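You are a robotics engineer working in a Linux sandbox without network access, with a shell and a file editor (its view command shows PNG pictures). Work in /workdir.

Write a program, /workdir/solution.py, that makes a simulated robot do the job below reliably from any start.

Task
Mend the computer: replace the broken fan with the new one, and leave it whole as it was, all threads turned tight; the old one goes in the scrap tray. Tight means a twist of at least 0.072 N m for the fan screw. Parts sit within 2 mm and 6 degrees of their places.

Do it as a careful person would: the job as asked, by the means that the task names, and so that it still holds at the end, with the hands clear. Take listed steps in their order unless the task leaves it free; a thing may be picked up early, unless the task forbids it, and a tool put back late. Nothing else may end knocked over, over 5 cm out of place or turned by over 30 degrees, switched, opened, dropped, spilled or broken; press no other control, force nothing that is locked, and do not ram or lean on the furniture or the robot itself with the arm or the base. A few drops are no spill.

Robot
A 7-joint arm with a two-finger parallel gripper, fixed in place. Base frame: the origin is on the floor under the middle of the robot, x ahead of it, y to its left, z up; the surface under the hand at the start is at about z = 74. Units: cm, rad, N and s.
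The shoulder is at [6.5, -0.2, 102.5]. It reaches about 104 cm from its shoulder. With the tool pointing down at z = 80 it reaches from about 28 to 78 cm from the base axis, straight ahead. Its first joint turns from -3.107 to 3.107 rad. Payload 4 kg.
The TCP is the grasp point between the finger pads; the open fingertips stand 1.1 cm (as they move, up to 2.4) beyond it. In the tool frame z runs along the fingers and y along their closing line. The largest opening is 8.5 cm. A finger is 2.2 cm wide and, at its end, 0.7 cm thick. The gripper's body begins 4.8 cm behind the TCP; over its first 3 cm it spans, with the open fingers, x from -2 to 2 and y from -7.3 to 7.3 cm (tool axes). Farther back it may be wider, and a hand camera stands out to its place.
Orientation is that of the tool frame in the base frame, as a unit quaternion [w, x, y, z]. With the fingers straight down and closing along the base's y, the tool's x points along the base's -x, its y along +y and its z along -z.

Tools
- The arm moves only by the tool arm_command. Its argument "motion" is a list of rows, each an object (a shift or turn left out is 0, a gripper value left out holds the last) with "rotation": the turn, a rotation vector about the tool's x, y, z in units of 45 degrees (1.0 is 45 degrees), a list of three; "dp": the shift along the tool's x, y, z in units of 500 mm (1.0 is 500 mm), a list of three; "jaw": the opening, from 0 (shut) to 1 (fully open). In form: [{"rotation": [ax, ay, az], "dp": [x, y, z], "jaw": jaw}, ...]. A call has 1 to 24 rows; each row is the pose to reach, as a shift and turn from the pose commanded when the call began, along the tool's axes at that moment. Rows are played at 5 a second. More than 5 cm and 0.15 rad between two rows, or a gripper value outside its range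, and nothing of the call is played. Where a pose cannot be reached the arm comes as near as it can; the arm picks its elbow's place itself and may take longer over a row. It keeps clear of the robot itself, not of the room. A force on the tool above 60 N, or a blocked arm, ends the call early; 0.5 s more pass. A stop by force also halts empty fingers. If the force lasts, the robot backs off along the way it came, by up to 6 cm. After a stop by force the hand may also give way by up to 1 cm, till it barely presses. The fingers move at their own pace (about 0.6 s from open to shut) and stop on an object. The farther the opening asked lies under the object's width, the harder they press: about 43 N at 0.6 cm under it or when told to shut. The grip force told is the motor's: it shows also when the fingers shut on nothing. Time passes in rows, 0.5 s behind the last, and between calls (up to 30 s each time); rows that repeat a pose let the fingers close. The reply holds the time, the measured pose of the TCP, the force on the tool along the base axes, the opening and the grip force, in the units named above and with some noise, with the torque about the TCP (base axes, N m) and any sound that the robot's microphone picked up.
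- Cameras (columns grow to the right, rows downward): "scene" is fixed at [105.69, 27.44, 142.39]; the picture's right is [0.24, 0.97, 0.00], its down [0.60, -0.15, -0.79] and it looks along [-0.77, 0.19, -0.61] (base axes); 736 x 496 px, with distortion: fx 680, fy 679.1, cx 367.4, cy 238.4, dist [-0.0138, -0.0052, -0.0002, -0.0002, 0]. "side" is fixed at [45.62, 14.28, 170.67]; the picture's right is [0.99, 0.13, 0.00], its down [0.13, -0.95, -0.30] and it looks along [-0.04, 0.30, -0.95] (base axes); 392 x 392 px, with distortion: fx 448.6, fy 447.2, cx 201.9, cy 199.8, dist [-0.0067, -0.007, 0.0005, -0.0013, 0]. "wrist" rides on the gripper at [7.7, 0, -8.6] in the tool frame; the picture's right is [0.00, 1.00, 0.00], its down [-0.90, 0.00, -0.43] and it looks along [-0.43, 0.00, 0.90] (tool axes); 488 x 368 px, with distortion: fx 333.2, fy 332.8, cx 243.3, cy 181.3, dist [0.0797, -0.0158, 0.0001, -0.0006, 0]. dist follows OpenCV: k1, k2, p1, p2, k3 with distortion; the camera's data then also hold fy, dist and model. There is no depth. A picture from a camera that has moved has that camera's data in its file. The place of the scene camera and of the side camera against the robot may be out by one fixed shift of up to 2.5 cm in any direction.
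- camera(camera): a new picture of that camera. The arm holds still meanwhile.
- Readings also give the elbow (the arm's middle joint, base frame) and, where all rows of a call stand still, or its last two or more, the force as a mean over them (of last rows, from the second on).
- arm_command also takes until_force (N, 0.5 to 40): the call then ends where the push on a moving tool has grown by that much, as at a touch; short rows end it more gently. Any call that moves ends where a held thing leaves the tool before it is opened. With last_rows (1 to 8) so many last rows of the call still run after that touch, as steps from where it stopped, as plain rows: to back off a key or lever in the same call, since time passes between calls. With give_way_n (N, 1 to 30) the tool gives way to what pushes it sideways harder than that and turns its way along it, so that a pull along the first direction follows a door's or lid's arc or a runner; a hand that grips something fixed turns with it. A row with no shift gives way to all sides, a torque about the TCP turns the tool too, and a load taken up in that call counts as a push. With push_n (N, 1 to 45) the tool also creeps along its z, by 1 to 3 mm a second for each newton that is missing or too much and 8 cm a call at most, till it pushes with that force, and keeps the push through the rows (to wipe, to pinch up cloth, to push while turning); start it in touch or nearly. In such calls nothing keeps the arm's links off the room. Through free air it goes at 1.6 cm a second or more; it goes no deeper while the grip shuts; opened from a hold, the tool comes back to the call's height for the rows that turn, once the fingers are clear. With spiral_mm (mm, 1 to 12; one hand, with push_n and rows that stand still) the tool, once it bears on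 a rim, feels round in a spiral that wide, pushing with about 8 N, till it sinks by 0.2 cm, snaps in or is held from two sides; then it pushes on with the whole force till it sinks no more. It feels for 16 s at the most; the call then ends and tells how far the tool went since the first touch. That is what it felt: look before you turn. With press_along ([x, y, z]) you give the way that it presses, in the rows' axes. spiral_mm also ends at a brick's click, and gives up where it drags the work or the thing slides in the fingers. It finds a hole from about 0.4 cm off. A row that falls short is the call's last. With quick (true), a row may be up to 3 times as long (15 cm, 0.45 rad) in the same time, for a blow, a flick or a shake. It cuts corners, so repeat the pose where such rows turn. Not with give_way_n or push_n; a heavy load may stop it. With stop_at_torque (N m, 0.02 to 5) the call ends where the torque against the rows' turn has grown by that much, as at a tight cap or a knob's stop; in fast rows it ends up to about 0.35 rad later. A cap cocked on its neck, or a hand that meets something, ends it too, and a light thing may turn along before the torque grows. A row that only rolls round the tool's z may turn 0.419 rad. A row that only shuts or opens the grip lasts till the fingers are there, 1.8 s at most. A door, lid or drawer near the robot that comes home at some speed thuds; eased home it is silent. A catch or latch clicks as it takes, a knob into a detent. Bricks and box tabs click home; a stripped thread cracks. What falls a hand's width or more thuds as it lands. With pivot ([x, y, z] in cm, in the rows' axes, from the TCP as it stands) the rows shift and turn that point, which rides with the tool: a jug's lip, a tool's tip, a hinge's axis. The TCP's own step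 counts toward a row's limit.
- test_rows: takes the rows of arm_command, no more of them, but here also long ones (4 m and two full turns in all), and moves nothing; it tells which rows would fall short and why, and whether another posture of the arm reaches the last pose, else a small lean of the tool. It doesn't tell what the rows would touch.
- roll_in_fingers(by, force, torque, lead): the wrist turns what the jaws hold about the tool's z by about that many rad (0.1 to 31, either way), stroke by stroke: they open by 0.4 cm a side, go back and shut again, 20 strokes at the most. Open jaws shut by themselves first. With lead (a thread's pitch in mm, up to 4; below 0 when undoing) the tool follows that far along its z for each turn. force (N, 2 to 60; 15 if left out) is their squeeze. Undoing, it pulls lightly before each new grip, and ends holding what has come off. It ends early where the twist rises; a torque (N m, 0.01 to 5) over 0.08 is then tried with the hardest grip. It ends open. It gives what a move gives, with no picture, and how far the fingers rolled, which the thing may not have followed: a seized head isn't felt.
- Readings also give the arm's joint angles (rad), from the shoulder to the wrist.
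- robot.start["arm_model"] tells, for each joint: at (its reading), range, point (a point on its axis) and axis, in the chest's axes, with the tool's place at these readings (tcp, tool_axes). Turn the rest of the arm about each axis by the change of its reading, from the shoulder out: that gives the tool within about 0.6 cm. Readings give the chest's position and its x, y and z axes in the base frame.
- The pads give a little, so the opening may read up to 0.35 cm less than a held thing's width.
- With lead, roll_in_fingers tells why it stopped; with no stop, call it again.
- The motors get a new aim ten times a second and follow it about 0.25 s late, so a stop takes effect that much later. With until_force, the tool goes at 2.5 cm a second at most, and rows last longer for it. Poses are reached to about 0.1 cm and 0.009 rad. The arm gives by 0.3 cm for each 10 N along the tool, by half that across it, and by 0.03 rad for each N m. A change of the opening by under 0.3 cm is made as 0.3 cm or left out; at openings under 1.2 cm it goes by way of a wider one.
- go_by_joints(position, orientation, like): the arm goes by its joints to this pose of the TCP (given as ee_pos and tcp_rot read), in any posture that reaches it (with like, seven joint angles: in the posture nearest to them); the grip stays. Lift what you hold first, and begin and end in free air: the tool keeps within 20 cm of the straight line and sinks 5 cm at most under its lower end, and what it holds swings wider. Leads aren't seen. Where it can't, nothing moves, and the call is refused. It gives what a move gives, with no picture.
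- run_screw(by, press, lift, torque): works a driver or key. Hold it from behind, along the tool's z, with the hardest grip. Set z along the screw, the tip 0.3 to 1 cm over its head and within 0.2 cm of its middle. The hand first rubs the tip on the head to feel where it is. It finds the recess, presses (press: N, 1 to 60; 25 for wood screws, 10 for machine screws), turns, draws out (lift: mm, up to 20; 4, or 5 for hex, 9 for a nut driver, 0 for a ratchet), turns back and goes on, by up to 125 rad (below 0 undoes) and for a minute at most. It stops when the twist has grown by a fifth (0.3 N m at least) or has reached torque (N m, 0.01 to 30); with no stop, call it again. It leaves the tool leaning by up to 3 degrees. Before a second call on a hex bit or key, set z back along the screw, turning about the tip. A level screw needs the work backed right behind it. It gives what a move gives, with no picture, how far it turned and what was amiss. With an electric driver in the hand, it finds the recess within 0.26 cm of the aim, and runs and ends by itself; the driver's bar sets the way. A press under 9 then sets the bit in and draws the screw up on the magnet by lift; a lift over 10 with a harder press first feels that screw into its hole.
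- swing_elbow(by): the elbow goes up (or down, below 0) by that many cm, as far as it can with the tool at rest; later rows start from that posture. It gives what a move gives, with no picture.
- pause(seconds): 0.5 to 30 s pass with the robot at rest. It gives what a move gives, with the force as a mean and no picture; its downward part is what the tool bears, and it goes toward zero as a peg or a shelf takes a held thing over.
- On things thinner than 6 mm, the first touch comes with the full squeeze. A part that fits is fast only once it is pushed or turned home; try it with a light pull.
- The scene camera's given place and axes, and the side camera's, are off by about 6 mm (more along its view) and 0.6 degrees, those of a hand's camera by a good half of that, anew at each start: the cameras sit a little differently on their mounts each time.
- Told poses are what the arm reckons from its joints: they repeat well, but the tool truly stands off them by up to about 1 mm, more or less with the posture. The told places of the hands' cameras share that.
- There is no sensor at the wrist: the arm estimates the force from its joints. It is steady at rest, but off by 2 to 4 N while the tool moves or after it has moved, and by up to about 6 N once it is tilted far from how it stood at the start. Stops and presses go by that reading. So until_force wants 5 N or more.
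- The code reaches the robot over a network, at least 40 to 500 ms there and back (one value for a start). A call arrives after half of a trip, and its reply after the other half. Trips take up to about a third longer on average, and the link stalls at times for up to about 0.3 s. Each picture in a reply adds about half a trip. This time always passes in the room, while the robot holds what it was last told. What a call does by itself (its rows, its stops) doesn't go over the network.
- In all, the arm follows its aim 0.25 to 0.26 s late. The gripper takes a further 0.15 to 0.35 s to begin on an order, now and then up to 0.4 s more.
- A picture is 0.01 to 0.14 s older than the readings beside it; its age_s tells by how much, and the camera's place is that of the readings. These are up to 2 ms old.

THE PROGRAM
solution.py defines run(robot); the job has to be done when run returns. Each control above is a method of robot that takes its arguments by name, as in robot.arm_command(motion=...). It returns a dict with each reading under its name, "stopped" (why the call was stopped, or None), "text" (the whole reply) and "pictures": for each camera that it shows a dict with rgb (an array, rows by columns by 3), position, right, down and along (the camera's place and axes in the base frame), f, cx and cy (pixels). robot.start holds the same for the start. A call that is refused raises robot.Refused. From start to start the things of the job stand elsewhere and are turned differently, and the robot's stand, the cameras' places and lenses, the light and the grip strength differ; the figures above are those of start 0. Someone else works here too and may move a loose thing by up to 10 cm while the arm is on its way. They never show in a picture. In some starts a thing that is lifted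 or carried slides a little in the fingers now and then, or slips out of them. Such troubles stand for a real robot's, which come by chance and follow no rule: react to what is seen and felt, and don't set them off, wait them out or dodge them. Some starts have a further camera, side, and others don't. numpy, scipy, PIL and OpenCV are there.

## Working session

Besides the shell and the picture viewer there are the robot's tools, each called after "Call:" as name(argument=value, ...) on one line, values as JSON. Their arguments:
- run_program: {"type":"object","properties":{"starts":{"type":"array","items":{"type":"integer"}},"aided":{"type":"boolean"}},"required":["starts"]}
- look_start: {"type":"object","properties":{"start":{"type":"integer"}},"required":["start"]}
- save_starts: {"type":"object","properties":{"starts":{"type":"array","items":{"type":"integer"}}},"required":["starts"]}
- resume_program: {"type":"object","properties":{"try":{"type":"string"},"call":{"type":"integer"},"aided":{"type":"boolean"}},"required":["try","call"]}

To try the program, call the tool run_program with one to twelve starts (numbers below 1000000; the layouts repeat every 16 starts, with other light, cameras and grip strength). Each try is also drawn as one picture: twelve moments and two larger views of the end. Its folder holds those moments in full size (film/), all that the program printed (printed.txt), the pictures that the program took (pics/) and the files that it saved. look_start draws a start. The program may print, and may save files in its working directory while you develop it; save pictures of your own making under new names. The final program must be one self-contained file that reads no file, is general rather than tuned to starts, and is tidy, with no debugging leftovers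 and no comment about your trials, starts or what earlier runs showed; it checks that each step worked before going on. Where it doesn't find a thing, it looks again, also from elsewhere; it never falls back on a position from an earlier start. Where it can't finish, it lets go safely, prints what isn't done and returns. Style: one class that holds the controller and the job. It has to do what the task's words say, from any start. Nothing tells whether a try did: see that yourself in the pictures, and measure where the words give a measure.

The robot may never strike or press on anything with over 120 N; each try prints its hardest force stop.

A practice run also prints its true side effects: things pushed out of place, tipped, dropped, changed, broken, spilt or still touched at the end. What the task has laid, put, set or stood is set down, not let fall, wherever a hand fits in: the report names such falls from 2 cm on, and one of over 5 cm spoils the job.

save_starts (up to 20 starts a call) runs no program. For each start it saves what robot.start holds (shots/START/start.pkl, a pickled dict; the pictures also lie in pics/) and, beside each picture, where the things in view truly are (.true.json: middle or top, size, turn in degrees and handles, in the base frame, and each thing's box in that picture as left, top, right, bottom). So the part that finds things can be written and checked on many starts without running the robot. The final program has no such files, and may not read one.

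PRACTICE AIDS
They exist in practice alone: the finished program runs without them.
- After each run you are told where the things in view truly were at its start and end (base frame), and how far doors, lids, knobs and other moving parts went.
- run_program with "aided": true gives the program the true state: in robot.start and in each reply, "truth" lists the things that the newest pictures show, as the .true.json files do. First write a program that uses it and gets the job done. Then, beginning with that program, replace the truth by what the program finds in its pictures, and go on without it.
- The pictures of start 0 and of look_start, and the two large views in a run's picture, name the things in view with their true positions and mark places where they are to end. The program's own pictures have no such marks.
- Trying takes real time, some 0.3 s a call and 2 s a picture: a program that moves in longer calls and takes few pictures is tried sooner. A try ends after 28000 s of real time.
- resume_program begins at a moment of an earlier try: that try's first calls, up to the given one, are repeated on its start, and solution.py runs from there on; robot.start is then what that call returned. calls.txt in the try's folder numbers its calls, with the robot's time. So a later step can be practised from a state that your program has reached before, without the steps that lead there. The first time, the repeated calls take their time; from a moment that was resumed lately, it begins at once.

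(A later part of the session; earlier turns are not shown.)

View /workdir/tmp/ends063.png

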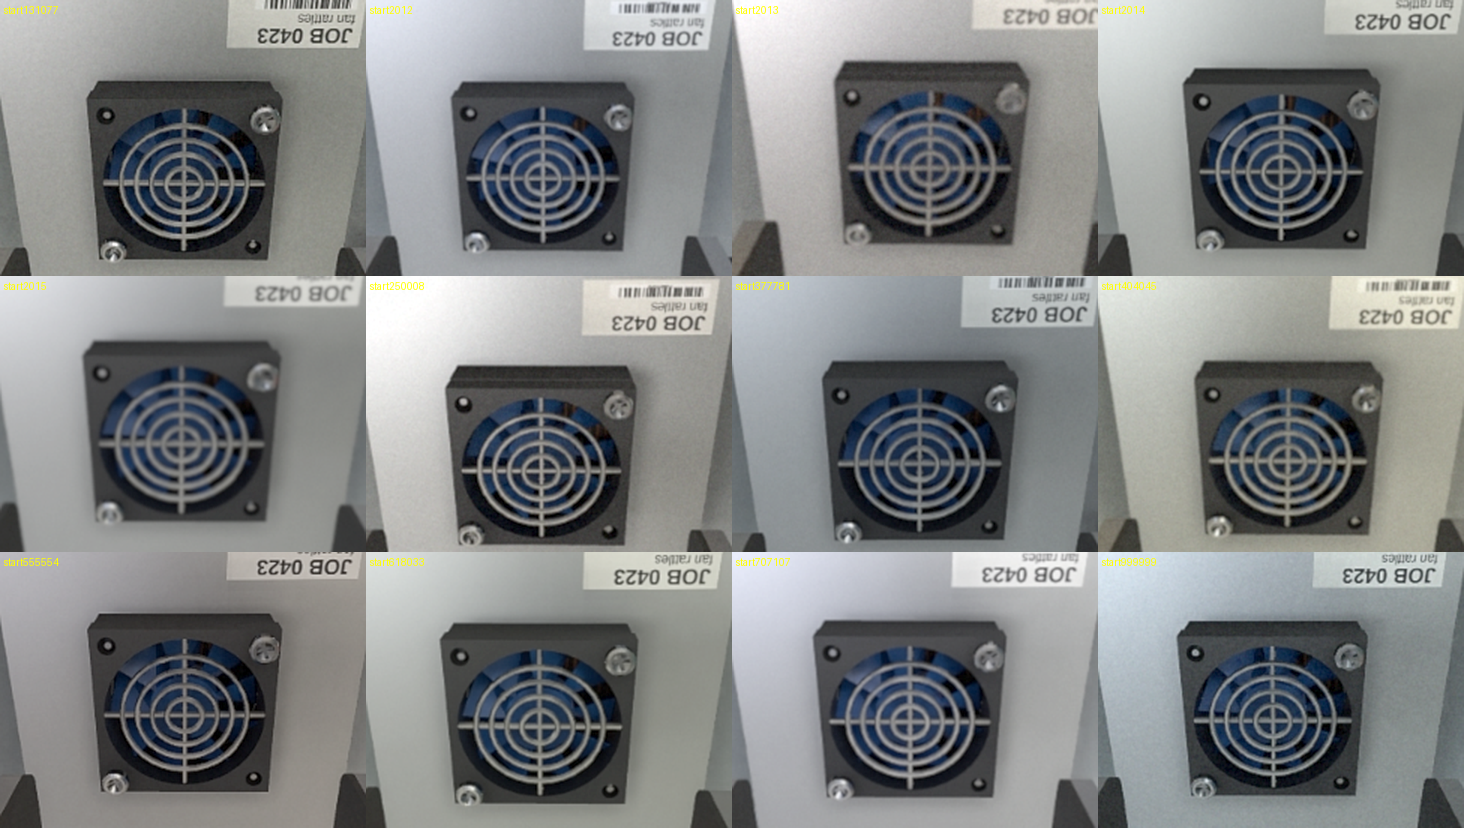

